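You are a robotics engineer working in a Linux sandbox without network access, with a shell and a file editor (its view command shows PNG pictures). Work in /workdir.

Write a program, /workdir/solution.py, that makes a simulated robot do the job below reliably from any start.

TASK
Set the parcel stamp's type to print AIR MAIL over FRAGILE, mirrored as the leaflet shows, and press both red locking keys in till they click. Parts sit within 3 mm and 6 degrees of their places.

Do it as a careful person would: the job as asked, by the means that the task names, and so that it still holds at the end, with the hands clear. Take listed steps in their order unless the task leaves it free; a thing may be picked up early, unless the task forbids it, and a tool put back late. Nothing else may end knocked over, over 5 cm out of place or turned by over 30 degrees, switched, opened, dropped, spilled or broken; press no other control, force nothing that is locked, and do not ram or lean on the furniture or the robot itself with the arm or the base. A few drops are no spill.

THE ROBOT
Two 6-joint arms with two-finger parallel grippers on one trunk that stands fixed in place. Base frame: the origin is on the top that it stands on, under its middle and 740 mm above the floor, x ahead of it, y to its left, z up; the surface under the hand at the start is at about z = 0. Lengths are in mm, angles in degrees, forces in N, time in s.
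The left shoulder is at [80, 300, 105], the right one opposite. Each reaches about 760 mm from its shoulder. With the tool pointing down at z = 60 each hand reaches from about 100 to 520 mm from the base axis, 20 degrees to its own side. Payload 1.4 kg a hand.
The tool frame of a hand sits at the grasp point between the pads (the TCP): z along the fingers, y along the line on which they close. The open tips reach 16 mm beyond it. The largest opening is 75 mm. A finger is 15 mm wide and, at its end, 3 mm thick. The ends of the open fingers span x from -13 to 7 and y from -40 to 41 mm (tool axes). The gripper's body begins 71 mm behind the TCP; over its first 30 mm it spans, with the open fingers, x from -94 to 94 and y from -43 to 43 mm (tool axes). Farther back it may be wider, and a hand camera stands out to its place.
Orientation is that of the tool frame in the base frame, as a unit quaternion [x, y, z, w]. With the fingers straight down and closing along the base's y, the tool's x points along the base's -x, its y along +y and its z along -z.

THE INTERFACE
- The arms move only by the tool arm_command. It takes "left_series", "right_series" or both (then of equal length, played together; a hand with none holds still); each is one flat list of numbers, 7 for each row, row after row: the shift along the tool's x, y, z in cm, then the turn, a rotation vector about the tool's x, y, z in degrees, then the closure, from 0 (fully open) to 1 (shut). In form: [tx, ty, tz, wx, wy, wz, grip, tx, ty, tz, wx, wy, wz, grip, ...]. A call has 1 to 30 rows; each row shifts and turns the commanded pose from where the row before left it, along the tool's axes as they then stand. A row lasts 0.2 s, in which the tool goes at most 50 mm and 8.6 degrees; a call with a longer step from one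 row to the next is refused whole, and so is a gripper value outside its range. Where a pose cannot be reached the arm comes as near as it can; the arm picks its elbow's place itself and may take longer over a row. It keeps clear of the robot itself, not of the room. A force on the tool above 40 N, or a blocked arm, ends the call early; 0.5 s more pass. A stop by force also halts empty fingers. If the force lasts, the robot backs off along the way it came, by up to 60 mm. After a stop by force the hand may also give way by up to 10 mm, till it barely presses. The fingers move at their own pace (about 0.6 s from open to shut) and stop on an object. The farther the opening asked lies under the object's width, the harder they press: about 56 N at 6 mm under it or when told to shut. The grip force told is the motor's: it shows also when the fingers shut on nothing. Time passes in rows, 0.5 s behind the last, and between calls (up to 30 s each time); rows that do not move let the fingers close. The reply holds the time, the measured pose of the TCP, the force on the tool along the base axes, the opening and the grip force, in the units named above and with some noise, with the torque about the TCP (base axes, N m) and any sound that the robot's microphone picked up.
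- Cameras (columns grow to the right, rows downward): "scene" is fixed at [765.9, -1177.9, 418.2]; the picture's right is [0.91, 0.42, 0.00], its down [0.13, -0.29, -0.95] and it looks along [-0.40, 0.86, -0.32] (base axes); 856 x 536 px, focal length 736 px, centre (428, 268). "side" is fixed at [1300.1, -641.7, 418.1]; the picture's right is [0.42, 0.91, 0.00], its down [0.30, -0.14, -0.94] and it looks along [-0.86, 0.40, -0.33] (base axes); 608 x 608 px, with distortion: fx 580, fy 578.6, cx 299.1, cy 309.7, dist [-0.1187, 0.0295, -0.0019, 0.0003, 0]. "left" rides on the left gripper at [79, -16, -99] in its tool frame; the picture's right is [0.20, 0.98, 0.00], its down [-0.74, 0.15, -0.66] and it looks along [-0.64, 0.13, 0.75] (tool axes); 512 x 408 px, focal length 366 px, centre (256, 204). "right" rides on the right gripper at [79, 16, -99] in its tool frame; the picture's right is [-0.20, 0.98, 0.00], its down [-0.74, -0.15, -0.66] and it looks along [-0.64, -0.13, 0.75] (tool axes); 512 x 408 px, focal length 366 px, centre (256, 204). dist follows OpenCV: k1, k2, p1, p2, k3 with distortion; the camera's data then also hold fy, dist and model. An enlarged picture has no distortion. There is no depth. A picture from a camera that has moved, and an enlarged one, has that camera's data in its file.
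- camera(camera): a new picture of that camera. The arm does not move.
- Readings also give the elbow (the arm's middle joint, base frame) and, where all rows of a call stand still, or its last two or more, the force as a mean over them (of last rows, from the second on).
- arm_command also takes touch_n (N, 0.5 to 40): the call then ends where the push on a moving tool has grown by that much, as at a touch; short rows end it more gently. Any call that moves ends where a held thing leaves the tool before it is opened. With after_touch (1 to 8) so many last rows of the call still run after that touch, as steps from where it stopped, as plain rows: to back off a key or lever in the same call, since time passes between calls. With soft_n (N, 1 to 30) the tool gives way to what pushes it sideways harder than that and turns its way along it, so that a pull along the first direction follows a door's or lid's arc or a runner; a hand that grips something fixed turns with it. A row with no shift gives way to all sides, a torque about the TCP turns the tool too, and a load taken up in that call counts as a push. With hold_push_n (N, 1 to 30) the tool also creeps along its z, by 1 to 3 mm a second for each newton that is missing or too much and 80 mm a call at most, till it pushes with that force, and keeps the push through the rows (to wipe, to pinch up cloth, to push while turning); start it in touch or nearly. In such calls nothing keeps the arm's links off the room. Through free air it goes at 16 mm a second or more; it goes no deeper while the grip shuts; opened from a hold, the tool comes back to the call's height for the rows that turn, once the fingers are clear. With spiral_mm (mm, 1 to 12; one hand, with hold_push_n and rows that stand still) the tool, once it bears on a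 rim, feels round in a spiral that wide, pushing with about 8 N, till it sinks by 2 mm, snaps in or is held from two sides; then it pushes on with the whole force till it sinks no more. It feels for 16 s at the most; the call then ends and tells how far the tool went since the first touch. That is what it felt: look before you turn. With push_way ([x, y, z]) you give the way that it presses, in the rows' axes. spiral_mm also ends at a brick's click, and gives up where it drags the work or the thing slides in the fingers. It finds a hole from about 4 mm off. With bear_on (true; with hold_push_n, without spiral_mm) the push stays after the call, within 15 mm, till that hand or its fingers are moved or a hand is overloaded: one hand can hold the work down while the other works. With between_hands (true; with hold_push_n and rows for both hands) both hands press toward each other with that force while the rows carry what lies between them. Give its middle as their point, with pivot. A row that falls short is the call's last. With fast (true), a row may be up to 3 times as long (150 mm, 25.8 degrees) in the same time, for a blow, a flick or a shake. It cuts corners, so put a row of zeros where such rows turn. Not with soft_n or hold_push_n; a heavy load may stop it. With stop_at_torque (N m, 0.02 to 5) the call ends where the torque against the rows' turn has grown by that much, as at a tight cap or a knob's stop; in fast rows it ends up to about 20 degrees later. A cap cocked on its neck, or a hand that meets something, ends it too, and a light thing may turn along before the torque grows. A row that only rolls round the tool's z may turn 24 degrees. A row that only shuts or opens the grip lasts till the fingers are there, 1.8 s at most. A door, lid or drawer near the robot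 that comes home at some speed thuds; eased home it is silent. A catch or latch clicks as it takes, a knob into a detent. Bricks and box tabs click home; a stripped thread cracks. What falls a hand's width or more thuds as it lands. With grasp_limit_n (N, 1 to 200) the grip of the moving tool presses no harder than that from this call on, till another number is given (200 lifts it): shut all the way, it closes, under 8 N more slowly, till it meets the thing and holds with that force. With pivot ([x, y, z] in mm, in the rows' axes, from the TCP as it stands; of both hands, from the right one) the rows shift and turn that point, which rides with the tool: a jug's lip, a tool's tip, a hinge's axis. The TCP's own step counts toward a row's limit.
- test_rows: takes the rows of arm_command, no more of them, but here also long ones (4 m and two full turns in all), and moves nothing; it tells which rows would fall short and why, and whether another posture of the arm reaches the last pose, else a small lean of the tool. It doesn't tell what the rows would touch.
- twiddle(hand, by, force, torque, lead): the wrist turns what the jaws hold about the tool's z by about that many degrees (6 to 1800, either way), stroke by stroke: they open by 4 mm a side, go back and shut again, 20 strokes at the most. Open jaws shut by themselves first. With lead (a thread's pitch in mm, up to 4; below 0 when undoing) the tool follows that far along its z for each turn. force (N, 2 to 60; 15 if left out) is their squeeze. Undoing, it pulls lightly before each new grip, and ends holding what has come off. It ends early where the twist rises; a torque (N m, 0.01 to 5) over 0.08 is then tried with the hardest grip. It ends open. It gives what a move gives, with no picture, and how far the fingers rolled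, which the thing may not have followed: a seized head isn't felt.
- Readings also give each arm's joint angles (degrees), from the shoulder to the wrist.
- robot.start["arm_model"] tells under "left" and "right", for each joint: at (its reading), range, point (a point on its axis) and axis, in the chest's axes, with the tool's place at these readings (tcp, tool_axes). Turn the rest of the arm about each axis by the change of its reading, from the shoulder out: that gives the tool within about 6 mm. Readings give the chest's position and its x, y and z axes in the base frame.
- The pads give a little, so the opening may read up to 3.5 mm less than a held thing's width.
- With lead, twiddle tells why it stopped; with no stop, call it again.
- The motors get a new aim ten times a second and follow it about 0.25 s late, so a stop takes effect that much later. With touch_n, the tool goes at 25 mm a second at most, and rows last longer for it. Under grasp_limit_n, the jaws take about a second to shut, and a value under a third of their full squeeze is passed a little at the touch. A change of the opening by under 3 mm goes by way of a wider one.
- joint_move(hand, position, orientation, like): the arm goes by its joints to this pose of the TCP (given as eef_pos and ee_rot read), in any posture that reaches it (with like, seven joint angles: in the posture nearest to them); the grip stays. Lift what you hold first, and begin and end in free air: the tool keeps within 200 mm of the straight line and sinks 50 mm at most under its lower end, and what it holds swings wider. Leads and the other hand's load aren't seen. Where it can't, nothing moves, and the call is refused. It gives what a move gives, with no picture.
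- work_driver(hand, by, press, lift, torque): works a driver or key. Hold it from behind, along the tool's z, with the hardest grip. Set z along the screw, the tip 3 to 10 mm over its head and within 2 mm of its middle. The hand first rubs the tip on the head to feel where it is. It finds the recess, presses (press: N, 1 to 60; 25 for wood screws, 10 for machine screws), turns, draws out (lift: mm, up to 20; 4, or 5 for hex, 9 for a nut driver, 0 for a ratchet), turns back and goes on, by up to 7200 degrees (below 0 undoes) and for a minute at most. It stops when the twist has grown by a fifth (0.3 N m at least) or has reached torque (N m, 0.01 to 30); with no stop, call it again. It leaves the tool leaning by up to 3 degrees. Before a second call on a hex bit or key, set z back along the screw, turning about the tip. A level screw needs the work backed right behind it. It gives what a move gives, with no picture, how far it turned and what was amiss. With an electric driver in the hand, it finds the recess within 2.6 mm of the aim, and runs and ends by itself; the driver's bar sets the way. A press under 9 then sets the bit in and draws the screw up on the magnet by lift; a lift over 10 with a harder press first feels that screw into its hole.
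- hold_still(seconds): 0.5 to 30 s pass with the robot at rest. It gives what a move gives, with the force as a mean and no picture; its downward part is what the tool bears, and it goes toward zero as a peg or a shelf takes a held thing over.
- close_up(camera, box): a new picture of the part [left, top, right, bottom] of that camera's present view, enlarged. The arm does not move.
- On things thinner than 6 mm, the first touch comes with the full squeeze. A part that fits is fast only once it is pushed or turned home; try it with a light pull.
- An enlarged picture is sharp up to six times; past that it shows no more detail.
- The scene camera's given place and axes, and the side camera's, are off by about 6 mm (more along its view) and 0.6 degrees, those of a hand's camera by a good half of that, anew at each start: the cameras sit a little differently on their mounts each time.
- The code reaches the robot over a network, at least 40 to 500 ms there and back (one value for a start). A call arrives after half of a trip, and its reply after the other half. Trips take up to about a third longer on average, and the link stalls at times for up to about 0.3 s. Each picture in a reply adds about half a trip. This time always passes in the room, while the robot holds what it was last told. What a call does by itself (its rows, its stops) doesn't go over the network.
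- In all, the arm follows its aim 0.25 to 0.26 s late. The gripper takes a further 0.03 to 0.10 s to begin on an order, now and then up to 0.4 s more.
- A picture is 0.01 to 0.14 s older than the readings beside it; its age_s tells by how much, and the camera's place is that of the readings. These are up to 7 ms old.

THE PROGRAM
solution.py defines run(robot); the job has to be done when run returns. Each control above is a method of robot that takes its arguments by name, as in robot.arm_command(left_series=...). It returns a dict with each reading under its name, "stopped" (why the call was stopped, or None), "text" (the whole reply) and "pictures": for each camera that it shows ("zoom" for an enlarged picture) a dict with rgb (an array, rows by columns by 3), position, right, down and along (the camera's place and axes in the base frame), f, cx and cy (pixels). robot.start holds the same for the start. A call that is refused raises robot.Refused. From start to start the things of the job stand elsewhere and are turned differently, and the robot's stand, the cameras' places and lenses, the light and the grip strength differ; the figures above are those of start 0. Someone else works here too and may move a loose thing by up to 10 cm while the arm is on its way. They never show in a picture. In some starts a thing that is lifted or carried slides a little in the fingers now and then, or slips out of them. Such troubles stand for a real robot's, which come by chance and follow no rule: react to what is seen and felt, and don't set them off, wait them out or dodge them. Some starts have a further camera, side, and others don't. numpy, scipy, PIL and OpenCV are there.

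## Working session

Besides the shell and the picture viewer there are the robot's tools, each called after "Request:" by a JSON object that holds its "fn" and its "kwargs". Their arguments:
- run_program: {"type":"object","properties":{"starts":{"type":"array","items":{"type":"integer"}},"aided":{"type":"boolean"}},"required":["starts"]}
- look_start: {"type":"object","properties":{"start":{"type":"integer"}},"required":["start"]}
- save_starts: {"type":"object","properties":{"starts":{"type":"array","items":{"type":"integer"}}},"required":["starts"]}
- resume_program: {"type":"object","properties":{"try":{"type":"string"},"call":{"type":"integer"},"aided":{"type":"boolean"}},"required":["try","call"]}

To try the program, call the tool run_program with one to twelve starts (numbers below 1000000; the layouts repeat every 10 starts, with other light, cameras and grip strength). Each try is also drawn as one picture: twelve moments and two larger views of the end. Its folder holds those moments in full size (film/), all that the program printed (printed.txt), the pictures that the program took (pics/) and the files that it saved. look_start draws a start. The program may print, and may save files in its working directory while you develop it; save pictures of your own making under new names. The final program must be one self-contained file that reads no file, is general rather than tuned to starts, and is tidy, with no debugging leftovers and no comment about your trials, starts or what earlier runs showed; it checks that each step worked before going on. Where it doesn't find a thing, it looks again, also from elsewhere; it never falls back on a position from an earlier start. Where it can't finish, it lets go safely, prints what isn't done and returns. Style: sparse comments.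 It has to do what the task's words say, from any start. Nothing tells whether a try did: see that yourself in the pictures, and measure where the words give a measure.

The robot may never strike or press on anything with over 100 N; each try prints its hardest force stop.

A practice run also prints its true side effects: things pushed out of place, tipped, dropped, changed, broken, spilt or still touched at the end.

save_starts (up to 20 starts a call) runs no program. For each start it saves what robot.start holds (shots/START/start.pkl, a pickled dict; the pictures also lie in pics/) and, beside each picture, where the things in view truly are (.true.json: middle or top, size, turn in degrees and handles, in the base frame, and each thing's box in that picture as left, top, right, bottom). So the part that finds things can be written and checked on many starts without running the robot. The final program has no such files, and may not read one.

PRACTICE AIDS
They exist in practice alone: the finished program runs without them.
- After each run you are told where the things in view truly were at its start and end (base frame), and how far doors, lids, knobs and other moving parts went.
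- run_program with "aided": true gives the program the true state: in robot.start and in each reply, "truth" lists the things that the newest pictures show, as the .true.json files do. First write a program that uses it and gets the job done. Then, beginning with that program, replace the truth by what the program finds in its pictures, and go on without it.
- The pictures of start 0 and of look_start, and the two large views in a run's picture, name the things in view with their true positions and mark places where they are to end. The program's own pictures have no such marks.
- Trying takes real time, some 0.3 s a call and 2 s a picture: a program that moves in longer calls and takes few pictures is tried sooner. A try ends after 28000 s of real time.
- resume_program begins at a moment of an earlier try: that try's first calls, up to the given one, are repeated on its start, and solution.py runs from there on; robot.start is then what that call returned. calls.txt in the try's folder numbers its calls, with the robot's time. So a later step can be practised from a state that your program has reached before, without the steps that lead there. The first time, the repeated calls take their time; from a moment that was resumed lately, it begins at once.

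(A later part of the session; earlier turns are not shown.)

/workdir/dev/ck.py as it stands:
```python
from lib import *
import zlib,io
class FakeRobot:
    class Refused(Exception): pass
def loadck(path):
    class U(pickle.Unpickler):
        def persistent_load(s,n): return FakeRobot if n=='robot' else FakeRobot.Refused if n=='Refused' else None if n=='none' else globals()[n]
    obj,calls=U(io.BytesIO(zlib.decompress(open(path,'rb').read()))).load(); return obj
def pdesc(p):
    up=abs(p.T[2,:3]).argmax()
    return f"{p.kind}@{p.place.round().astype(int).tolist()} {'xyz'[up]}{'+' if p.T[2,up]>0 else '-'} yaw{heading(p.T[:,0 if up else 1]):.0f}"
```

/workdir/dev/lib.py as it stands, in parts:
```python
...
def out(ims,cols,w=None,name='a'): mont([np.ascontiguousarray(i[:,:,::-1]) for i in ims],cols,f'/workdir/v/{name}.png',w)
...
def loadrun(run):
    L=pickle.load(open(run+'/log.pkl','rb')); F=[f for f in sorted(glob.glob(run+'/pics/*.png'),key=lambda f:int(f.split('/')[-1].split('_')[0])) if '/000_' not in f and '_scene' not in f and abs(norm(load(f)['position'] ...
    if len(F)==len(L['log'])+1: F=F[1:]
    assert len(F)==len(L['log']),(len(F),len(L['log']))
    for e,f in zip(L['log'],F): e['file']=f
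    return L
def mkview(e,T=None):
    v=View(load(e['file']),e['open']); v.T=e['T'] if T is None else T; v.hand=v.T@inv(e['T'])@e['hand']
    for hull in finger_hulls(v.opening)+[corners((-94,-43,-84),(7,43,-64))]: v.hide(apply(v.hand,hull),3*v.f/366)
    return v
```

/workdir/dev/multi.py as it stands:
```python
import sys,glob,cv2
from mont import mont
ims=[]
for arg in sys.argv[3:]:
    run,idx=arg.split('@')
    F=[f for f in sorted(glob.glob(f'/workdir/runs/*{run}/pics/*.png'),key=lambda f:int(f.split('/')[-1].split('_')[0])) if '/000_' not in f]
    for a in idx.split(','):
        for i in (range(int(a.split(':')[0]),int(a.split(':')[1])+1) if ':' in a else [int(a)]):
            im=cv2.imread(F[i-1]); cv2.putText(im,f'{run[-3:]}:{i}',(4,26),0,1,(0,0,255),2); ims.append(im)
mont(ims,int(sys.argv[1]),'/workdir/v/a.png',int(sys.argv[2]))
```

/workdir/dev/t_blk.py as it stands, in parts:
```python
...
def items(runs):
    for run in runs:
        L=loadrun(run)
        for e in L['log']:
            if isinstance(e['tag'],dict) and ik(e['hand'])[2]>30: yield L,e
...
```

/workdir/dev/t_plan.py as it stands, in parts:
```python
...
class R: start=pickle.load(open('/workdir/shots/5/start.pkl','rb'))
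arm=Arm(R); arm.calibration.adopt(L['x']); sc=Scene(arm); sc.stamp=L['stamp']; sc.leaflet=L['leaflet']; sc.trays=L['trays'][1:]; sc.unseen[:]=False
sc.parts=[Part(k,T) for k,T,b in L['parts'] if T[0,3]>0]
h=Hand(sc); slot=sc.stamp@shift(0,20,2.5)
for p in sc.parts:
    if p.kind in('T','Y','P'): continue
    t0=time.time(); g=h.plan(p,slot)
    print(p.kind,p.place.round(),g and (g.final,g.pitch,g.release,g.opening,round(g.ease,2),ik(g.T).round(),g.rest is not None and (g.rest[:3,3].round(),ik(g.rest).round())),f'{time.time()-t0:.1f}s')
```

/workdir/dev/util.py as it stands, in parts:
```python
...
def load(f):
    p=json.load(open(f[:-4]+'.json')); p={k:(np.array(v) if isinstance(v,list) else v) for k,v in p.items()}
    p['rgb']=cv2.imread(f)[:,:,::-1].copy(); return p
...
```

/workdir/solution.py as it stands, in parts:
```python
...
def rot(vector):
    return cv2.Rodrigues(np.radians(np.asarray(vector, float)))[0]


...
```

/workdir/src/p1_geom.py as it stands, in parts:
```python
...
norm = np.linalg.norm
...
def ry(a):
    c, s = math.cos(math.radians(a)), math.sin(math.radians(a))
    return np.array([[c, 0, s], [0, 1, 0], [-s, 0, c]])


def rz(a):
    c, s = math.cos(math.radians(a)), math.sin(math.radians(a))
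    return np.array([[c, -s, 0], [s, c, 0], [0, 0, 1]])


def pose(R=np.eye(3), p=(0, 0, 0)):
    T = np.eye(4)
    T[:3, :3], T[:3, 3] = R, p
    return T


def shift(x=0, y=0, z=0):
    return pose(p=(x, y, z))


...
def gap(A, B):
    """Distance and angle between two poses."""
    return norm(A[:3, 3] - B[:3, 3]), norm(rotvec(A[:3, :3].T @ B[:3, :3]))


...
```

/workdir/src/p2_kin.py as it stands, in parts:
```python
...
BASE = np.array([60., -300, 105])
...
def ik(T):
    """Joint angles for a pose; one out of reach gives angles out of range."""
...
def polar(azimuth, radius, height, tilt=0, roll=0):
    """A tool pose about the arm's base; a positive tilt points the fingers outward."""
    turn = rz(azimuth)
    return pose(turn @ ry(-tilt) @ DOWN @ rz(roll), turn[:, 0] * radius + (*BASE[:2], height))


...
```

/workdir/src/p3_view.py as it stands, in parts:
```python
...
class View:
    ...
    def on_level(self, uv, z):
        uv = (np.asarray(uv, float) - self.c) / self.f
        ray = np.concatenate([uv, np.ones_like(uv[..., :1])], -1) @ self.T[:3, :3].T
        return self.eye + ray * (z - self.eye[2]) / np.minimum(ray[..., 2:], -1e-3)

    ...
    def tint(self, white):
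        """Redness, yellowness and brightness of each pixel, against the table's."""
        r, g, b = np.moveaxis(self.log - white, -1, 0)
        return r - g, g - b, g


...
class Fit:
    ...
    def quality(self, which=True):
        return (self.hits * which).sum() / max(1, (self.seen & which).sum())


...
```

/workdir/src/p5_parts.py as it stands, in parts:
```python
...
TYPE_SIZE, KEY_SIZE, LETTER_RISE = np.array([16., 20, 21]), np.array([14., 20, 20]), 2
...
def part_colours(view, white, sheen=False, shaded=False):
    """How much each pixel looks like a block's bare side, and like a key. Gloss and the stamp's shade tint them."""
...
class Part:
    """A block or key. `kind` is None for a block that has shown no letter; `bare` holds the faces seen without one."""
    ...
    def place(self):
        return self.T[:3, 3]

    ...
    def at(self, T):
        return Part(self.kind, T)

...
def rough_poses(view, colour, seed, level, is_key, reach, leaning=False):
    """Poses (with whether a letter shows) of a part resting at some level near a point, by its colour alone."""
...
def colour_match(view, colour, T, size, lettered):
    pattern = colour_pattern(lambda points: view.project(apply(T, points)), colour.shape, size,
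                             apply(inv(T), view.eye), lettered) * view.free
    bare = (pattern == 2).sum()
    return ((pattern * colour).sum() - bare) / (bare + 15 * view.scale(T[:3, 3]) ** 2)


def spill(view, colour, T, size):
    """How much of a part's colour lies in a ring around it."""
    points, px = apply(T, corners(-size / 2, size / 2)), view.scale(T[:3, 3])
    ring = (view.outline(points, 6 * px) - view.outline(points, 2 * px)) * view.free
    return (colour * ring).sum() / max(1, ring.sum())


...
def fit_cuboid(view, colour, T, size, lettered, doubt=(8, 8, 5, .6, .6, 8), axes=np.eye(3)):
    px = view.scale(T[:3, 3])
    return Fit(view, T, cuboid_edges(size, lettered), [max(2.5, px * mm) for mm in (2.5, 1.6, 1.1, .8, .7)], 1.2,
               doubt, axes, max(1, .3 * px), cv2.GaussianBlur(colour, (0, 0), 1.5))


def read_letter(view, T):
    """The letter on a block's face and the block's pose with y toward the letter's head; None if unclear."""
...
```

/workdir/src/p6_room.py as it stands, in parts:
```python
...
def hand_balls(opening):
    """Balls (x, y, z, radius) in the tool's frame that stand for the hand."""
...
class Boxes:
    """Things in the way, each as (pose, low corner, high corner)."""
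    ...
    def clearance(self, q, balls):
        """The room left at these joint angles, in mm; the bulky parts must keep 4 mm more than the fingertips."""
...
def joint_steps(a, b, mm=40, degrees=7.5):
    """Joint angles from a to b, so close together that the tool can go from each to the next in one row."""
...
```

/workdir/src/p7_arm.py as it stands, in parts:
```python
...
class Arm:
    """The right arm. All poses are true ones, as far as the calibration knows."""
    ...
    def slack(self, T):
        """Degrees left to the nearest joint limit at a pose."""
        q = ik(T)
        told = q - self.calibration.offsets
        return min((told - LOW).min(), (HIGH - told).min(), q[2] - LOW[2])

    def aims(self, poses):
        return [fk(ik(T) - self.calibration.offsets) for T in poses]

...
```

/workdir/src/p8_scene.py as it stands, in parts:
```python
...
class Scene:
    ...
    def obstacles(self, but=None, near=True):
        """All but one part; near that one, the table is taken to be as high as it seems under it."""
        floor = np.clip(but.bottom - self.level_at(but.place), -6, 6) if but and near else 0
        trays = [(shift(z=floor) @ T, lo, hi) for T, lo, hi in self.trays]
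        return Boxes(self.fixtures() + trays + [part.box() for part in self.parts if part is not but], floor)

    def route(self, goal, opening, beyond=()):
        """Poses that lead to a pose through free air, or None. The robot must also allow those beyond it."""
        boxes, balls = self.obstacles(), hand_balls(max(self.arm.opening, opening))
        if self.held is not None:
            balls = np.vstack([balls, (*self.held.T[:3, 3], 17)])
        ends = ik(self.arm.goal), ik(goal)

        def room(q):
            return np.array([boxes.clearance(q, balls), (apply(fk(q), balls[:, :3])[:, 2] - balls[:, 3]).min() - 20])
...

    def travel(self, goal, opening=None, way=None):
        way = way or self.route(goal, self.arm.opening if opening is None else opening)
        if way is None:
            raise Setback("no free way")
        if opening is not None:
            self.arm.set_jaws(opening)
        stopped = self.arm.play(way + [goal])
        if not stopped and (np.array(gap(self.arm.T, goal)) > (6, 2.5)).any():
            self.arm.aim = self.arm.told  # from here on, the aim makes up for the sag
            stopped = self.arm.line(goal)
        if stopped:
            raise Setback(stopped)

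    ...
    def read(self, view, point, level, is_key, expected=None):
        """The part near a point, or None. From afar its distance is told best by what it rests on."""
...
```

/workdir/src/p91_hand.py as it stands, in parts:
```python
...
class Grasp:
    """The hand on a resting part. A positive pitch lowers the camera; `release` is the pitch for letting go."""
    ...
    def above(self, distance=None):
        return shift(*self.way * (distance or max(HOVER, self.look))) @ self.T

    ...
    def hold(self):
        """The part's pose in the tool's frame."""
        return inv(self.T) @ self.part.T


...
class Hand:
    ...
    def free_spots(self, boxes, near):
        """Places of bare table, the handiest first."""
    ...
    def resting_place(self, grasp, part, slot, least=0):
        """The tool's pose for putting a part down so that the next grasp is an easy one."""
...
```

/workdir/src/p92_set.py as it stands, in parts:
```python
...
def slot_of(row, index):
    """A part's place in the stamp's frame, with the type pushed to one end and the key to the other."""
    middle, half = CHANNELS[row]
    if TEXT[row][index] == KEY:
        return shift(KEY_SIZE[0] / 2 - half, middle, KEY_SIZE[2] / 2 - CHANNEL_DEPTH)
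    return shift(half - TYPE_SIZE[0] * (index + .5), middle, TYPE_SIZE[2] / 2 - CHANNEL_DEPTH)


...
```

View /workdir/v/a.png

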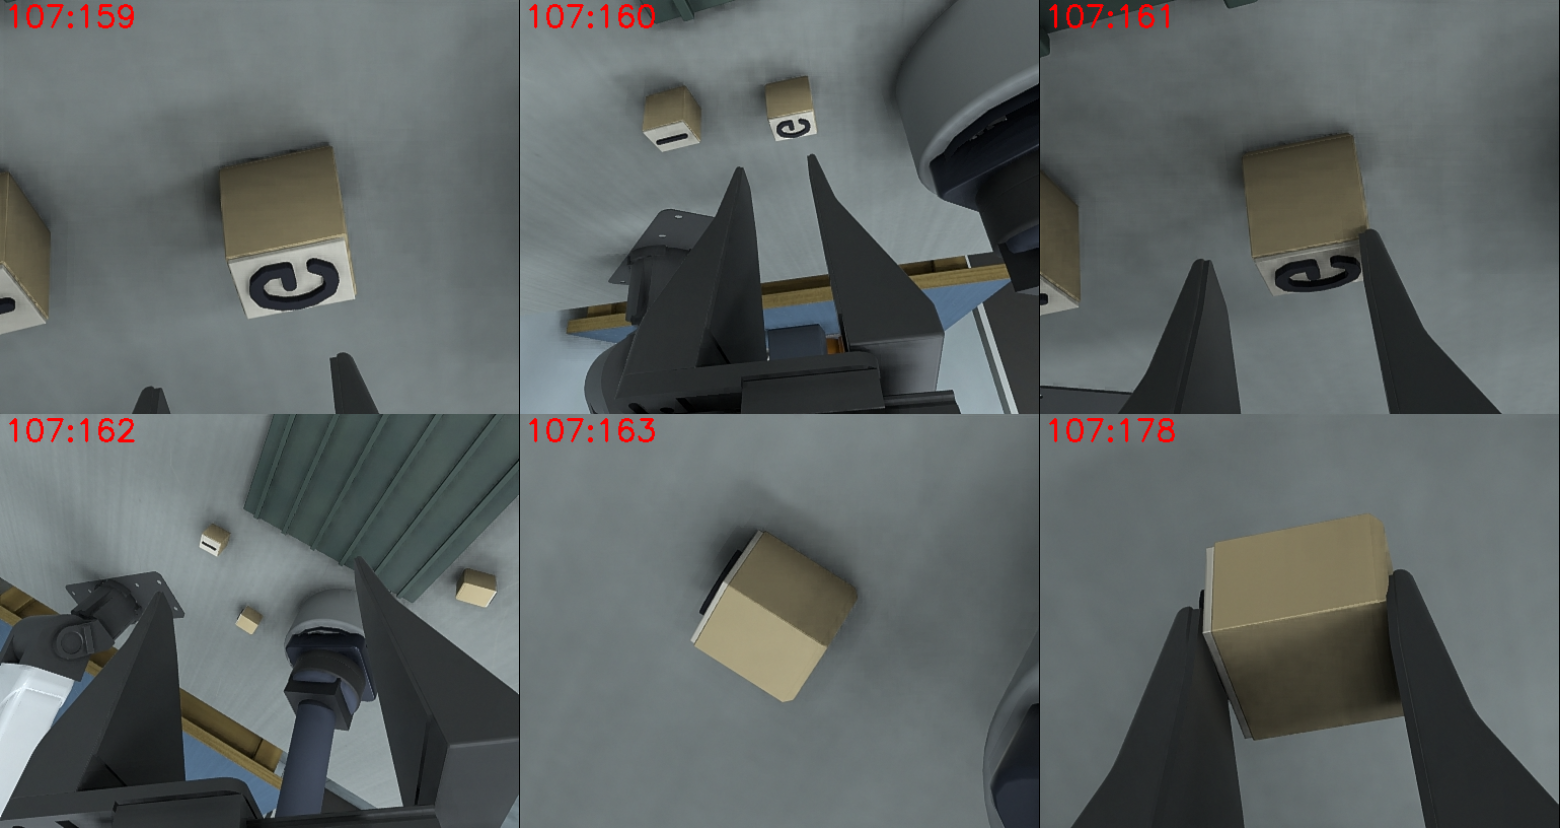

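```bash
cd /workdir/dev; cat > t_r107.py <<'E'
from ck import *
job=loadck('../runs/051_start107/ck_0141.z'); L=pickle.load(open('../runs/051_start107/log.pkl','rb'))
sc,hand,arm=job.scene,job.hand,job.arm
Arm.allows=lambda *a:True
sc.parts=[]
for k,T,b in L['parts']:
    p=Part(k,T); p.bare=b; sc.parts.append(p)
sc.unseen=L['unseen']; sc.trays=L['trays']
print([pdesc(p) for p in sc.parts])
for i in (172,173,174,175,176,177): print(i+1,L['log'][i]['hand'][:3,3], ik(L['log'][i]['hand']).round())
T=L['log'][177]['hand']; arm.aim=arm.told=arm.aims([T])[0]; arm.opening=22
sc.held=Part(None,pose(p=(-2.5,1.1,19.7)))
q=ik(T); boxes=sc.obstacles(); balls=hand_balls(22)
print('clear',boxes.clearance(q,balls), 'slack',arm.slack(T))
for name,U in [('up30',shift(z=30)@T),('up90',shift(z=90)@T),('back',T@shift(z=-80)),('st1',polar(q[0],min(420,norm(T[:2,3]-BASE[:2])),200,25,q[5])),('st2',polar(q[0],280,170,5,q[5])),('st3',polar(q[0],310,190,22,q[5]))]:
    print(name,arm.slack(U),[round(boxes.clearance(a,balls)) for a in joint_steps(q,ik(U),15,5)])
G=polar(30,300,100,20)
print(sc.route(G,22) is not None)
for b in boxes.boxes[:8]: print(b[1:],round(Boxes([b]).clearance(q,balls),1))
E
OMP_NUM_THREADS=1 python3 t_r107.py; cd ../runs; tail -3 051_start107/notes.txt; grep -n -A12 "^\[178 c69[2-9]" 051_start107/notes.txt | grep -v -E "travel|put_down|recover" | head -5; sed -n '685,700p' 051_start107/calls.txt | cut -c1-200
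```

```text
['L@[355, -387, 11] z+ yaw63', 'T@[590, -484, 20] z+ yaw-20', 'P@[654, -448, 20] z+ yaw-19', 'Y@[635, -500, 20] z+ yaw-20', 'key@[624, -614, 10] z+ yaw10', 'I@[118, 104, 11] z+ yaw137', 'E@[41, -109, 15] y+ yaw-26']
173 [ 26.67 102.04  69.92] [ 92.  20.  94.  47.  74. -38.]
174 [ 26.65 102.03  69.81] [ 92.  20.  94.  47.  74. -38.]
175 [ 20.08 101.21  82.27] [ 97.  30.  75.  67.  84. -36.]
176 [ 20.08 101.23  82.28] [ 97.  30.  75.  67.  84. -36.]
177 [ 18.34 102.54  47.87] [ 97.  31.  81.  59.  84. -35.]
178 [ 20.6  100.34  81.48] [ 97.  30.  75.  67.  84. -35.]
clear 15.56706290082802 slack 22.212485659136476
up30 15.259329509559535 [17, 18, 20]
up90 -1.4074883510879204 [17, 19, 20, 22, 24, 26, 27]
back 4.008938080137341 [19, 22, 25, 25, 26, 27]
st1 20.54106047031557 [15, 14, 13, 13, 14, 14, 12, 10, 8]
st2 7.444364785941843 [13, 4, -4, -7, -15, -16, -22, -26, -29, -37, -36]
st3 21.469528661438858 [14, 6, -1, -5, -11, -11, -19, -20, -25, -30, -30]
True
((-51, -51, 0), (51, 51, 55)) 38.0
((-32, -32, 0), (32, 32, 480)) 15.6
((-150, -55, 60), (70, 55, 640)) 45.9
((0, -75, 320), (260, 75, 640)) 64.4
((-36, -100, 0), (36, 100, 20)) 64.4
((-38, -38, 0), (38, 38, 75)) 64.4
((-36, -100, 0), (36, 100, 20)) 64.4
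((-38, -38, 0), (38, 38, 75)) 64.4
[178 c695 88s] ! put_down no free way
[178 c695 88s] ! recover no free way
[178 c695 88s] END
205:[178 c692 83s] check_hold 1.75 22.0 [-2.5  1.1 19.7] [-89.   0.   0.]
208:[178 c692 83s] !! SETBACK no free way
305:[178 c695 88s] END
685 1021.3 s arm_command
686 1021.7 s close_up
687 1023.8 s arm_command
688 1025.1 s arm_command
689 1026.5 s arm_command
690 1027.9 s arm_command
691 1029.7 s arm_command
692 1030.1 s close_up
693 1032.1 s arm_command
694 1034.0 s arm_command
695 1035.9 s arm_command
```

```bash
cd /workdir/runs; python3 - <<'E'
import glob,re
for f in sorted(glob.glob('0[3-5]*/notes.txt')):
    L=open(f).read().splitlines(); last=None
    for i,l in enumerate(L):
        if ' plan ' in l and 'rank' in l: last=l
        if last and 'LOOSE' in last:
            if 'fingers missed' in l and 'SETBACK' in l: print(f[:14],'MISS',re.sub(r'.*plan ','',last)[:110]); last=None
            elif 'slipped' in l and 'SETBACK' in l or 'left the tool' in l and 'SETB' in l: print(f[:14],'SLIP',re.sub(r'.*plan ','',last)[:110]); last=None
            elif 'put_down' in l and '!' not in l: print(f[:14],'ok  ',re.sub(r'.*plan ','',last)[:110]); last=None
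E
sed -n '/^\[23[4-9] /,/^\[262 /p' 051_start102/notes.txt | cut -c1-150 | grep -v -E "recover|examine" | head -60
```

```text
049_start52/no ok   R rank2 final=False b-1.72 p53>53 o34 e0.6 look20 LOOSE skew24 [-24.  71.  30.  27.  98.  34.] [-140.    0.]
049_start52/no ok   key rank2 final=False b-1.22 p51>51 o44 e1.9 look9 LOOSE skew25 [  1.  65.  39.  29. 112.  27.] [-121.   70.]
049_start52/no ok   key rank2 final=False b-0.74 p35>35 o42 e2.0 look9 LOOSE skew22 [  9.  54.  51.  53. 118.  50.] [-99.  99.]
049_start53/no ok   R rank2 final=False b-0.48 p49>49 o35 e1.8 look9 LOOSE skew7 [-26.  64.  39.  29. 103.  19.] [  0. 140.]
049_start61/no ok   M rank2 final=False b-0.96 p20>20 o41 e2.0 look9 LOOSE skew28 [  1.  50.  55.  57. 100.  29.] [-99. -99.]
049_start61/no ok   L rank2 final=False b-0.67 p35>35 o40 e2.0 look9 LOOSE skew20 [ 13.  53.  52.  59. 122.  62.] [-95.  55.]
049_start61/no ok   R rank2 final=False b-0.16 p0>0 o32 e0.9 look45 LOOSE skew8 [ 13.  46.  62.  72.  90. -45.] [ 0. 50.]
049_start64/no ok   blank rank2 final=False b-1.16 p51>51 o42 e2.0 look9 LOOSE skew19 [  2.  63.  43.  23.  86. -11.] [-77. -21.]
049_start64/no ok   I rank2 final=False b-0.91 p0>0 o41 e1.8 look9 LOOSE skew26 [ 49. -28. 148.  60.  90.  27.] [-28. 106.]
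049_start64/no ok   key rank2 final=False b-1.55 p55>55 o39 e1.6 look9 LOOSE skew22 [-7. 67. 38. 20. 88. 23.] [-99.  99.]
049_start65/no ok   None rank2 final=False b-1.25 p55>55 o44 e2.0 look9 LOOSE skew19 [  3.  65.  41.  22. 113.  41.] [-106.   28.]
049_start65/no ok   None rank2 final=False b-0.41 p47>47 o37 e2.0 look9 LOOSE skew11 [ -2.  45.  73.  21.  65. -34.] [-121.  -70.]
049_start65/no ok   None rank2 final=False b-0.33 p51>51 o38 e1.5 look9 LOOSE skew6 [-32.  62.  44.  30.  63. -24.] [-140.    0.]
049_start65/no ok   None rank2 final=False b0.08 p35>35 o38 e2.0 look9 LOOSE skew2 [-37.  45.  68.  41.  66. -39.] [-121.   70.]
049_start66/no ok   I rank2 final=False b0.12 p0>0 o36 e2.0 look9 LOOSE skew1 [ 78.  27.  93.  60.  90. -44.] [-43.  25.]
050_start64/no ok   blank rank2 final=False b-0.37 p51>51 o38 e1.8 look9 LOOSE skew7 [ 0. 64. 40. 26. 81. -8.] [-77.  21.]
051_start100/n ok   R rank2 final=False b-1.04 p49>49 o42 e1.7 look9 LOOSE skew15 [ 3. 65. 38. 28. 98. 23.] [-140.    0.]
051_start100/n MISS key rank2 final=False b-1.83 p55>55 o29 e0.2 look30 LOOSE skew26 [-22.  73.  28.  25.  83.  27.] [  0. 140.]
051_start100/n ok   key rank2 final=False b-0.34 p49>49 o37 e1.7 look45 LOOSE skew2 [-25.  66.  36.  29.  81.  -8.] [-140.    0.]
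051_start101/n ok   M rank2 final=False b-0.95 p20>20 o41 e2.0 look9 LOOSE skew27 [  1.  50.  55.  58. 100.  29.] [-99. -99.]
051_start101/n ok   L rank2 final=False b-0.67 p35>35 o41 e2.0 look9 LOOSE skew21 [ 13.  53.  52.  59. 122.  62.] [-95.  55.]
051_start101/n ok   R rank2 final=False b-0.56 p0>0 o40 e1.1 look9 LOOSE skew18 [ 12.  48.  59.  73.  90. -36.] [-70. 121.]
051_start102/n ok   R rank2 final=False b-1.41 p53>53 o39 e1.7 look30 LOOSE skew18 [-24.  66.  39.  22.  98.  30.] [-140.    0.]
051_start102/n ok   key rank2 final=False b-1.22 p51>51 o44 e2.0 look9 LOOSE skew25 [  0.  64.  42.  26. 108.  23.] [-121.   70.]
051_start102/n ok   key rank2 final=False b-0.75 p35>35 o42 e2.0 look9 LOOSE skew22 [ 8. 46. 69. 31. 96.  9.] [-99.  99.]
051_start104/n ok   None rank2 final=False b-1.12 p51>51 o41 e2.0 look9 LOOSE skew26 [ 1. 63. 42. 24. 85. -4.] [-77. -21.]
051_start105/n ok   blank rank2 final=False b-1.28 p55>55 o43 e1.8 look9 LOOSE skew20 [  3.  64.  45.  20. 113.  41.] [-69.  40.]
[234 c965 140s] measure True 0.76 [ 1.7 -0.7  1.9] -45.3 side-1
[234 c965 140s] stands E True [-1.5  0.5 -0.3] q 0.9
[239 c976 141s] find key key@[816, -277, 10] z+ yaw33
[240 c980 142s] measure True 0.6 [0.1 0.4 0.4] -45.24 side+1
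[240 c989 142s] push 14 went [ 3.11 -0.51  0.15] calls 3 F [-1.  2.  7.]
[240 c991 142s] tighten None
[240 c991 157s] ! plan the part is out of reach
[240 c991 157s] !! SETBACK the part is out of reach
[240 c992 157s] find key key@[816, -277, 10] z+ yaw33
[241 c995 157s] reread True key@[813, -281, 10] z+ yaw32 0.0
[241 c996 173s] plan key rank4 final=False b0.13 p79>79 o75 e1.1 look9 DRAG -135 L60 turn13 [-6. 79. 30. -8. 71. 70.]
[242 c999 174s] reread True key@[815, -277, 10] z+ yaw34 0.0
[242 c999 189s] ! plan the part is out of reach
[242 c999 189s] !! SETBACK the part is out of reach
[242 c999 189s] find key key@[815, -277, 10] z+ yaw34
[243 c1002 189s] reread True key@[816, -275, 10] z+ yaw33 0.0
[243 c1002 204s] ! plan the part is out of reach
[243 c1002 204s] !! SETBACK the part is out of reach
[243 c1002 204s] find key key@[816, -275, 10] z+ yaw33
[244 c1005 204s] reread True key@[814, -280, 10] z+ yaw32 0.0
[244 c1006 219s] plan key rank4 final=False b-0.00 p78>78 o73 e0.9 look9 DRAG -135 L60 turn13 [-6. 80. 30. -7. 71. 70.]
[245 c1009 220s] reread True key@[815, -280, 10] z+ yaw32 0.0
[245 c1010 235s] plan key rank4 final=False b-0.14 p78>78 o74 e1.0 look9 DRAG -135 L60 turn13 [-6. 80. 30. -7. 70. 70.]
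[246 c1016 249s] plan key rank4 final=False b-0.14 p78>78 o74 e1.0 look9 DRAG -135 L60 turn13 [-6. 80. 30. -7. 70. 70.]
[246 c1025 249s] drag key@[773, -324, 10] z+ yaw32 r 714
[246 c1025 249s] find key key@[773, -324, 10] z+ yaw32
[247 c1028 250s] reread False key@[773, -324, 10] z+ yaw32 0.0
[247 c1028 250s] lose key@[773, -324, 10] z+ yaw32
[251 c1036 251s] find key key@[812, -279, 7] x- yaw125
[251 c1037 266s] plan key rank4 final=False b-0.17 p76>76 o73 e0.4 look9 DRAG -135 L60 turn13 [-6. 81. 27. -3. 70. 69.]
[252 c1040 266s] reread True key@[813, -279, 7] x- yaw125 0.0
[252 c1040 281s] ! plan the part is out of reach
[252 c1040 281s] !! SETBACK the part is out of reach
[252 c1040 281s] find key key@[813, -279, 7] x- yaw125
[253 c1043 282s] reread True key@[814, -282, 7] x- yaw125 0.0
[253 c1044 297s] plan key rank4 final=False b-0.29 p75>75 o68 e0.6 look9 DRAG -135 L60 turn12 [-5. 80. 28. -3. 72. 69.]
[254 c1047 297s] reread True key@[812, -283, 7] x- yaw125 0.0
[254 c1048 312s] plan key rank4 final=False b-0.10 p75>75 o65 e0.7 look9 DRAG -135 L60 turn12 [-5. 80. 28. -2. 72. 69.]
[255 c1053 326s] plan key rank4 final=False b-0.10 p75>75 o65 e0.7 look9 DRAG -135 L60 turn12 [-5. 80. 28. -2. 72. 69.]
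[255 c1062 326s] drag key@[770, -326, 7] x- yaw125 r 711
[255 c1062 326s] find key key@[770, -326, 7] x- yaw125
[256 c1065 327s] reread True key@[777, -319, 7] x- yaw123 0.0
[256 c1066 332s] plan key rank3 final=False b1.00 p68>68 o45 e2.0 look9 DRAG -165 L60 turn4 [-7. 67. 51. -6. 81. 78.]
[257 c1069 333s] reread True key@[775, -319, 9] x- yaw124 2.1
[258 c1071 339s] plan key rank3 final=False b1.00 p68>68 o45 e2.0 look9 DRAG -165 L60 turn4 [-7. 67. 52. -6. 81. 78.]
[259 c1075 339s] reread True key@[774, -319, 11] x- yaw-56 3.7
[259 c1076 339s] !! SETBACK the part does not lie as it seemed
[259 c1077 339s] find key key@[774, -319, 11] x- yaw-56
[260 c1080 340s] reread True key@[777, -322, 7] x- yaw-57 0.0
[260 c1081 346s] plan key rank3 final=False b1.00 p68>68 o70 e2.0 look30 DRAG -165 L60 turn4 [-5. 68. 43.  1. 84. 52.]
[261 c1085 346s] reread True key@[776, -321, 10] x- yaw-56 2.8
[262 c1087 352s] plan key rank3 final=False b1.00 p68>68 o70 e2.0 look20 DRAG -165 L60 turn4 [-5. 67. 44.  1. 84. 52.]
```

```bash
cd /workdir/dev; cat >> t_r107.py <<'E'
T=L['log'][177]['hand']; Tg=L['log'][176]['hand']
part=Part(None,pose(rz(-137+90)@ry(90),(14,107,18)))
for R in (rz(-137)@ry(90),rz(-137+90)@ry(90)):
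    part=Part(None,pose(R,(14,107,18)))
    if abs(part.T[:3,2]@T[:3,1])>.9: break
g=Grasp(part,T[:3,1],10,0,1,10); print(gap(g.above(),T))
hand.grasp=g; sc.held=part.at(g.hold())
hand.table=cv2.convexHull(np.float32([*hand.table, (14,107),*(part.place[:2] for part in sc.parts)]))[:, 0]
slot=sc.stamp@slot_of(1,3)
print(np.array(hand.free_spots(sc.obstacles(),part.place)).round())
rest=hand.resting_place(g,part,slot); print(rest[:3,3],ik(rest).round(),boxes.clearance(ik(shift(z=25)@rest),balls))
print(sc.route(shift(z=25)@rest,22) is not None)
E
OMP_NUM_THREADS=1 python3 t_r107.py | tail -18
```

```text
((-36, -100, 0), (36, 100, 20)) 64.4
((-38, -38, 0), (38, 38, 75)) 64.4
(np.float64(4.4743216106993025), np.float64(0.324082434603685))
[[  14.  107.   18.]
 [  72.   86.   12.]
 [ 264. -106.   12.]
 [ 264. -394.   12.]
 [ 384. -466.   12.]
 [ 432. -346.   12.]
 [ 216. -154.   12.]
 [ 480. -298.   12.]
 [ 408. -226.   12.]
 [ 216. -346.   12.]
 [ 432. -418.   12.]
 [ 168. -202.   12.]
 [ 168. -274.   12.]]
[ 263.94 -107.3    25.02] [ 45.   6. 120.  46.  83. -42.] 22.68363188224137
True
```

```bash
cd /workdir/dev; cp -r ../src src_bak9; cat >> t_r107.py <<'E'
import inspect,textwrap
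src=open('../src/p8_scene.py').read(); a=src.index('    def route('); b=src.index('    def travel(')
rng=np.random.default_rng(1)
for clip in (22,16,12):
    d={}; exec(textwrap.dedent(src[a:b]).replace('max=22',f'max={clip}'),globals(),d); res=[]
    rng=np.random.default_rng(1)
    for k in range(16):
        U=shift(*rng.normal(0,3,3)+(0,0,rng.choice([0,25,50])))@T; arm.aim=arm.told=arm.aims([U])[0]
        G=shift(z=25)@[rest,pose(rz(rng.uniform(-90,90))@Tg[:3,:3],(72,86,25))][k%2]
        res.append(int(d['route'](sc,G,22) is not None) if arm.slack(G)>1 and boxes.clearance(ik(G),balls)>1 else '-')
    print(clip,res)
E
OMP_NUM_THREADS=1 python3 t_r107.py | tail -3
```

```text
22 [1, 1, 1, 1, 1, 1, 1, '-', 1, 1, 1, 1, 1, 1, 1, '-']
16 [1, 1, 1, 1, 1, 1, 1, '-', 1, 1, 1, 1, 1, 1, 1, '-']
12 [1, 1, 1, 1, 1, 1, 1, '-', 1, 1, 1, 1, 1, 1, 1, '-']
```

```bash
cd /workdir/dev; python3 - <<'E'
s=open('t_r107.py').read(); s=s[:s.index('import inspect')]
s+='''
sc.stamp=L['stamp']
arm.aim=arm.told=arm.aims([T])[0]
for yaw in (0,90,180,270):
  for sg in (90,-90):
    part=Part(None,pose(rz(-137+yaw)@ry(sg),(14,107,18)))
    if abs(part.T[:3,2]@T[:3,1])<.9: continue
    g=Grasp(part,T[:3,1],10,0,1,10); sc.held=part.at(g.hold())
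    for idx in (3,):
        slot=sc.stamp@slot_of(1,idx)
        rest=hand.resting_place(g,part,slot); print(pdesc(part),rest[:3,3],ik(rest).round(),boxes.clearance(ik(shift(z=25)@rest),balls),sc.route(shift(z=25)@rest,22) is not None)
'''
open('t_r107.py','w').write(s)
E
OMP_NUM_THREADS=1 python3 t_r107.py | tail -4
```

```text
None@[14, 107, 18] x- yaw-47 [ 263.94 -107.3    25.02] [ 45.   6. 120.  46.  83. -42.] 22.68363188224137 True
None@[14, 107, 18] x+ yaw-47 [71.94 84.7  25.02] [88. 28. 92. 50. 90.  1.] 23.955948617194757 True
None@[14, 107, 18] x- yaw133 [71.94 84.7  25.02] [88. 28. 92. 50. 90.  1.] 23.955948617194757 True
None@[14, 107, 18] x+ yaw133 [ 263.94 -107.3    25.02] [ 45.   6. 120.  46.  83. -42.] 22.68363188224137 True
```

```bash
cd /workdir/dev; python3 - <<'E'
s=open('t_r107.py').read()
s=s.replace("sc.parts=[]\n","P0=[p.place[:2] for p in sc.parts]; print([pdesc(p) for p in sc.parts]); sc.parts=[]\n").replace("(14,107),*","(14,107),(1,109),*P0,*")
open('t_r107.py','w').write(s)
E
OMP_NUM_THREADS=1 python3 t_r107.py | grep -v "^((" | tail -40;
```

```text
['F@[362, -142, 11] z+ yaw-51', 'I@[390, -101, 11] z+ yaw152', 'M@[462, -130, 11] z+ yaw142', 'A@[258, -377, 11] z+ yaw-102', 'L@[355, -387, 11] z+ yaw63', 'R@[534, -253, 11] z+ yaw-11', 'None@[619, -292, 11] z+ yaw97', 'key@[342, -444, 10] z+ yaw168', 'T@[590, -484, 20] z+ yaw-20', 'P@[654, -448, 20] z+ yaw-19', 'Y@[635, -500, 20] z+ yaw-20', 'key@[624, -614, 10] z+ yaw10', 'A@[292, -118, 11] z+ yaw-149', 'A@[214, -305, 11] z+ yaw-50', 'L@[400, -183, 11] z+ yaw88', 'G@[73, 72, 11] z+ yaw134', 'I@[118, 104, 11] z+ yaw137', 'I@[37, -134, 11] z+ yaw132', 'None@[41, -107, 10] y+ yaw-26', 'R@[447, -316, 11] z+ yaw11']
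['L@[355, -387, 11] z+ yaw63', 'T@[590, -484, 20] z+ yaw-20', 'P@[654, -448, 20] z+ yaw-19', 'Y@[635, -500, 20] z+ yaw-20', 'key@[624, -614, 10] z+ yaw10', 'I@[118, 104, 11] z+ yaw137', 'E@[41, -109, 15] y+ yaw-26']
173 [ 26.67 102.04  69.92] [ 92.  20.  94.  47.  74. -38.]
174 [ 26.65 102.03  69.81] [ 92.  20.  94.  47.  74. -38.]
175 [ 20.08 101.21  82.27] [ 97.  30.  75.  67.  84. -36.]
176 [ 20.08 101.23  82.28] [ 97.  30.  75.  67.  84. -36.]
177 [ 18.34 102.54  47.87] [ 97.  31.  81.  59.  84. -35.]
178 [ 20.6  100.34  81.48] [ 97.  30.  75.  67.  84. -35.]
clear 15.56706290082802 slack 22.212485659136476
up30 15.259329509559535 [17, 18, 20]
up90 -1.4074883510879204 [17, 19, 20, 22, 24, 26, 27]
back 4.008938080137341 [19, 22, 25, 25, 26, 27]
st1 20.54106047031557 [15, 14, 13, 13, 14, 14, 12, 10, 8]
st2 7.444364785941843 [13, 4, -4, -7, -15, -16, -22, -26, -29, -37, -36]
st3 21.469528661438858 [14, 6, -1, -5, -11, -11, -19, -20, -25, -30, -30]
True
(np.float64(4.4743216106993025), np.float64(0.324082434603685))
[[  14.  107.   18.]
 [ 336.  -82.   12.]
 [  72.   86.   12.]
 [ 384. -130.   12.]
 [ 432. -178.   12.]
 [ 264. -106.   12.]
 [ 288.  -34.   12.]
 [ 264. -394.   12.]
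 [ 384. -466.   12.]
 [ 480. -226.   12.]
 [ 432. -346.   12.]
 [ 216. -154.   12.]
 [ 480. -298.   12.]
 [ 216. -346.   12.]]
[336.6  -83.15  25.02] [ 40.  21. 102.  55.  80. -77.] 33.04493502283194
True
None@[14, 107, 18] x- yaw-47 [336.6  -83.15  25.02] [ 40.  21. 102.  55.  80. -77.] 33.04493502283194 True
None@[14, 107, 18] x+ yaw-47 [335.4  -80.85  25.02] [ 36.  21. 102.  59. 100.  99.] 33.04493502283201 True
None@[14, 107, 18] x- yaw133 [335.4  -80.85  25.02] [ 36.  21. 102.  59. 100.  99.] 33.04493502283201 True
None@[14, 107, 18] x+ yaw133 [336.6  -83.15  25.02] [ 40.  21. 102.  55.  80. -77.] 33.04493502283194 True
```

```bash
cd /workdir/dev; diff ../solution.py ../runs/051_start107/solution.py && echo same; cat >> t_r107.py <<'E'
print('---')
rng=np.random.default_rng(2)
for dz in (0,25,50,70):
    res=[]
    for k in range(14):
        U=shift(*rng.normal(0,4,3)+(0,0,dz))@T@pose(rot(rng.normal(0,1.5,3))); arm.aim=arm.told=arm.aims([U])[0]
        g2=[]
        for G in (rest,pose(rz(40)@Tg[:3,:3],(72,86,25)),pose(Tg[:3,:3],(14,107,25))):
            g2.append(str(int(sc.route(shift(z=25)@G,22) is not None)))
        res.append(''.join(g2))
    print(dz,res)
E
OMP_NUM_THREADS=1 python3 t_r107.py | tail -4; cat ../runs/051_start107/printed.txt | head -20
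```

```text
same
0 ['111', '111', '111', '111', '111', '111', '111', '111', '111', '111', '111', '111', '111', '111']
25 ['111', '111', '111', '111', '111', '111', '111', '111', '111', '111', '111', '111', '111', '111']
50 ['111', '111', '111', '111', '111', '111', '111', '111', '111', '111', '111', '111', '111', '111']
70 ['111', '111', '111', '111', '111', '111', '111', '111', '111', '111', '111', '111', '111', '111']
Not done: the G of row 2 cannot be set.
The hand is not withdrawn.
Row 2 still lacks: G, I, L, E, key.
END [9, 3] [True, False] clicks 1 setbacks 2
```

```bash
cd /workdir/dev; sed -i 's/if abs(part.T\[:3,2\]@T\[:3,1\])<.9: continue/if abs(part.T[:3,2]@T[:3,1])>.1: continue/' t_r107.py; OMP_NUM_THREADS=1 python3 t_r107.py | tail -9
```

```text
None@[14, 107, 18] x- yaw43 [334.85 -82.6   25.02] [ 38.  21. 102.  47.  92.  10.] 33.04493502283195 True
None@[14, 107, 18] x+ yaw43 [ 12.7  107.06  25.02] [ 95.  33.  84.  65. 100.  97.] 21.846790407498247 False
None@[14, 107, 18] x- yaw-137 [ 12.7  107.06  25.02] [ 95.  33.  84.  65. 100.  97.] 21.846790407498247 False
None@[14, 107, 18] x+ yaw-137 [334.85 -82.6   25.02] [ 38.  21. 102.  47.  92.  10.] 33.04493502283195 True
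---
0 ['111', '111', '111', '111', '111', '111', '111', '111', '111', '111', '111', '111', '111', '111']
25 ['111', '111', '111', '111', '111', '111', '111', '111', '111', '111', '111', '111', '111', '111']
50 ['111', '111', '111', '111', '111', '111', '111', '111', '011', '111', '111', '111', '111', '111']
70 ['111', '111', '111', '111', '111', '111', '111', '111', '011', '111', '111', '111', '111', '111']
```

```bash
cd /workdir/dev; cat t_tr.py; sed -n '/^\[21[3-9] /,/^\[226 /p' ../runs/051_start104/notes.txt | cut -c1-150 | head -30; python3 multi.py 3 520 051_start104@215,216,220,223,263 051_start108@126; grep -n "def tint" -A12 ../src/p3_view.py; grep -n "def table_colour" -A10 ../src/p*.py
```

```text
from ck import *
ims=[]
for run,n,k,xyz,yaw in (('049_start68',208,'I',(490,11,21),152),('049_start68',212,'I',(499,17,11),151),('049_start68',216,'I',(493,20,11),152)):
    L=loadrun('../runs/'+run); v=mkview(L['log'][n-1]); p=Part(k,pose(rz(yaw),xyz)); col=part_colours(v,L['white'],True)[0]
    T=track_letter(v,col,p); f=fit_cuboid(v,col,T,TYPE_SIZE,True); r=read_letter(v,f.T)
    print(f.T[:3,3],f.quality(),f.seen.mean(),colour_match(v,col,f.T,TYPE_SIZE,True),r and r[0],(v.eye-f.T[:3,3])/norm(v.eye-f.T[:3,3]))
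    ims.append(show(v,f.T,box_lines(TYPE_SIZE),im=show(v,p.T,box_lines(TYPE_SIZE),(255,0,0))))
out(ims,3)
[213 c860 117s] check_hold 1.7 18.8 [ 0.2  0.3 17.5] [-1. -0. 90.]
[214 c861 117s] measure True 0.67 [ 0.7 -0.1  1.6] -45.19 side+1
[214 c865 117s] slide -0.1 [ -1.1 -18.8  15.2] F [-3. -2. -1.]
[214 c869 117s] press [ -0.1 -20. ] h 1.14 [ -0.9 -19.1] F 2.0
[214 c873 117s] push 11.84 went [10.19 -0.03 -0.2 ] calls 3 F [-0.  1.  1.]
[215 c876 117s] measure True 0.62 [2.2 0.3 1.6] -44.97 side+1
[215 c876 118s] stands G True [-3.9  0.7  0.4] q 0.77
[215 c876 118s] find I None@[103, -216, 14] z+ yaw50
[215 c877 119s] plan None rank2 final=False b-0.95 p0>0 o41 e1.4 look9 LOOSE skew27 [ 49. -29. 148.  61.  90.  26.] [-28. 106.]
[216 c880 120s] reread False None@[103, -216, 14] z+ yaw50 3.4
[216 c880 120s] lose None@[103, -216, 14] z+ yaw50
[217 c881 120s] !! SETBACK the part is not where it was
[217 c882 120s] recover None
[220 c889 121s] reread True None@[102, -216, 13] z+ yaw48 2.2
[220 c889 121s] inspect None@[102, -216, 13] z+ yaw48 []
[222 c895 123s] find I None@[102, -216, 13] z+ yaw48
[222 c896 125s] plan None rank2 final=False b-0.84 p-20>-20 o41 e1.4 look9 LOOSE skew25 [ 42.  -5. 139.  65.  84.  17.] [-28. 106.]
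[223 c899 125s] reread False None@[102, -216, 13] z+ yaw48 2.2
[223 c899 125s] lose None@[102, -216, 13] z+ yaw48
[224 c900 125s] !! SETBACK the part is not where it was
[224 c901 125s] recover None
[232 c925 129s] stands F True [-0.3  0.3  0.1] q 0.94
[233 c926 129s] stands R True [-0.5  0.6  0.3] q 0.69
[234 c927 129s] stands A True [-0.9  0.6  0.3] q 0.65
[235 c928 129s] stands G True [-1.3  0.5  0. ] q 0.83
[235 c928 129s] review [ 382.2 -247.9   76. ] [9, 4] []
[262 c1015 144s] find I None@[103, -214, 11] z+ yaw47
[262 c1016 146s] plan None rank2 final=False b-0.40 p0>0 o39 e1.4 look9 LOOSE skew14 [ 54. -27. 147.  60.  90.  20.] [-28. 106.]
[263 c1019 147s] reread False None@[103, -214, 11] z+ yaw47 0.0
[263 c1019 147s] lose None@[103, -214, 11] z+ yaw47
64:    def tint(self, white):
65-        """Redness, yellowness and brightness of each pixel, against the table's."""
66-        r, g, b = np.moveaxis(self.log - white, -1, 0)
67-        return r - g, g - b, g
68-
69-
70-def dots(edges, step):
71-    """Points along edges (start, end, way to the darker side if known), with their directions and dark sides."""
72-    span = edges[:, 1] - edges[:, 0]
73-    counts = np.maximum(1, np.round(norm(span, axis=1) / step)).astype(int)
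74-    index = np.repeat(np.arange(len(edges)), counts)
75-    share = np.concatenate([(np.arange(n) + .5) / n for n in counts])
76-    along = span / norm(span, axis=1, keepdims=True)
../src/p3_view.py:169:def table_colour(views):
../src/p3_view.py-170-    """The commonest colour that is not wood."""
../src/p3_view.py-171-    pixels = np.vstack([view.log[view.free > 0][::23] for view in views])
../src/p3_view.py-172-    redness = pixels[:, 0] - pixels[:, 2]
../src/p3_view.py-173-    return np.median(pixels[redness < np.percentile(redness, 20) + .25], 0)
```

View /workdir/v/a.png

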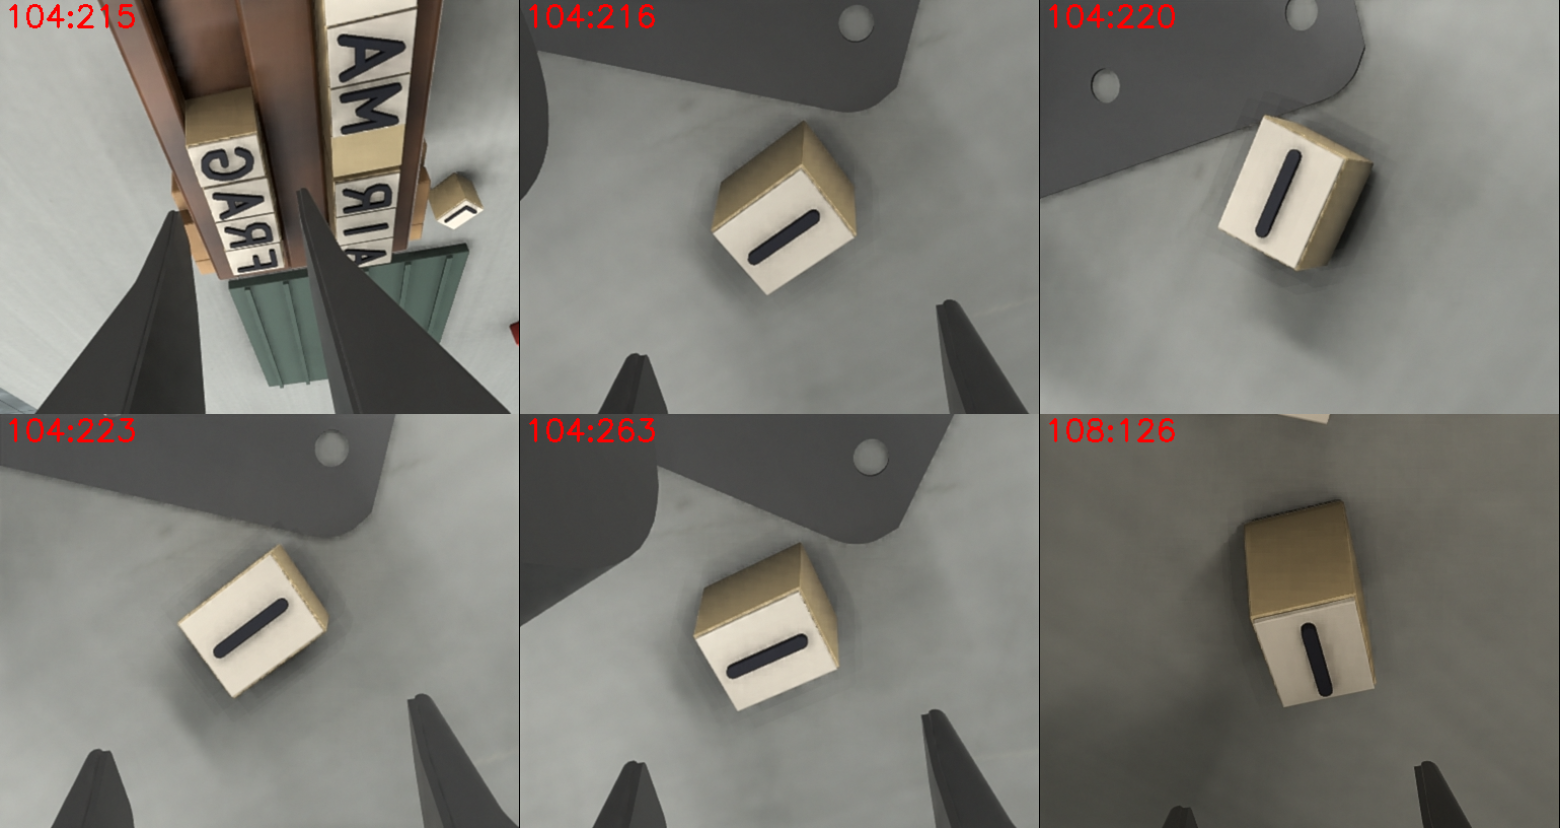

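```bash
cd /workdir/dev; cat > t_cream.py <<'E'
from ck import *
ims=[]
for run,n,k,xyz,yaw in (('051_start104',216,None,(103,-216,14),50),('051_start104',220,None,(102,-216,13),48),('051_start104',223,None,(102,-216,13),48),('051_start104',263,None,(103,-214,11),47),('051_start108',126,None,None,0)):
    L=loadrun('../runs/'+run); v=mkview(L['log'][n-1])
    if xyz is None: xyz=v.on_level(np.array([270,195]),11)
    col=part_colours(v,L['white'],True)[0]; red,yel,br=v.tint(L['white'])
    print(run,n,'white',L['white'])
    for T,let in rough_poses(v,col,np.array(xyz,float),0,False,12):
        f=fit_cuboid(v,col,T,TYPE_SIZE,let); r=read_letter(v,f.T) if let else None
        print('  ',let,pdesc(Part(None,f.T)),'q%.2f m%.2f seen%.2f sp%.2f'%(f.quality(),colour_match(v,col,f.T,TYPE_SIZE,let),f.seen.mean(),spill(v,col,f.T,TYPE_SIZE)),r and r[0])
    ims+= [np.uint8(np.dstack([col*255]*3)), np.uint8(np.dstack([np.clip(128+red*400,0,255),np.clip(128+yel*400,0,255),np.clip(128+br*100,0,255)]))]
    for name,(y,x) in dict(face=[(250,250),(220,215),(235,225),(245,245),(255,240)][len(ims)//2-1],table=(330,330)).items(): print('  ',name,red[y-2:y+3,x-2:x+3].mean().round(3),yel[y-2:y+3,x-2:x+3].mean().round(3),br[y-2:y+3,x-2:x+3].mean().round(3))
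out(ims,4,380)
E
OMP_NUM_THREADS=1 python3 t_cream.py; grep -E "^\[12[3-8] " ../runs/051_start108/notes.txt | cut -c1-140
```

```text
051_start104 216 white [5.17 5.18 5.15]
   True None@[104, -215, 12] z+ yaw48 q0.95 m0.72 seen1.00 sp0.00 I
   True None@[103, -212, 15] z+ yaw138 q0.51 m0.53 seen1.00 sp0.01 None
   face 0.042 0.029 -0.205
   table -0.005 0.003 -0.226
051_start104 220 white [5.17 5.18 5.15]
   True None@[102, -216, 13] z+ yaw48 q0.94 m0.53 seen1.00 sp0.00 I
   True None@[100, -216, 12] z+ yaw138 q0.55 m0.43 seen1.00 sp0.02 None
   face 0.032 -0.017 -0.569
   table -0.006 0.007 -0.177
051_start104 223 white [5.17 5.18 5.15]
   True None@[102, -216, 13] z+ yaw49 q0.95 m0.10 seen1.00 sp0.00 I
   True None@[103, -214, 2] z+ yaw139 q0.66 m0.06 seen1.00 sp0.01 None
   face 0.037 -0.01 -0.55
   table 0.001 0.001 -0.115
051_start104 263 white [5.17 5.18 5.15]
   True None@[104, -215, 12] z+ yaw48 q0.95 m0.73 seen1.00 sp0.00 I
   True None@[103, -213, 14] z+ yaw138 q0.53 m0.57 seen1.00 sp0.02 None
   face 0.029 -0.015 -0.572
   table -0.004 -0.001 -0.135
051_start108 126 white [4.81 4.78 4.69]
   True None@[491, 10, 21] z+ yaw153 q0.96 m0.79 seen1.00 sp0.00 I
   True None@[504, 27, -2] z+ yaw63 q0.74 m0.81 seen1.00 sp0.01 None
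   face 0.041 0.039 0.276
   table -0.008 -0.005 -0.097
[125 c357 71s] find blank None@[502, 21, 11] z+ yaw151
[125 c358 72s] plan None rank1 final=False b0.00 p25>25 o32 e2.0 look9
[125 c358 72s] examine False None@[502, 21, 11] z+ yaw151
[126 c362 74s] reread False None@[502, 21, 11] z+ yaw151 0.0
[126 c362 74s] lose None@[502, 21, 11] z+ yaw151
[127 c363 74s] !! SETBACK the part is not where it was
[127 c364 74s] recover None
```

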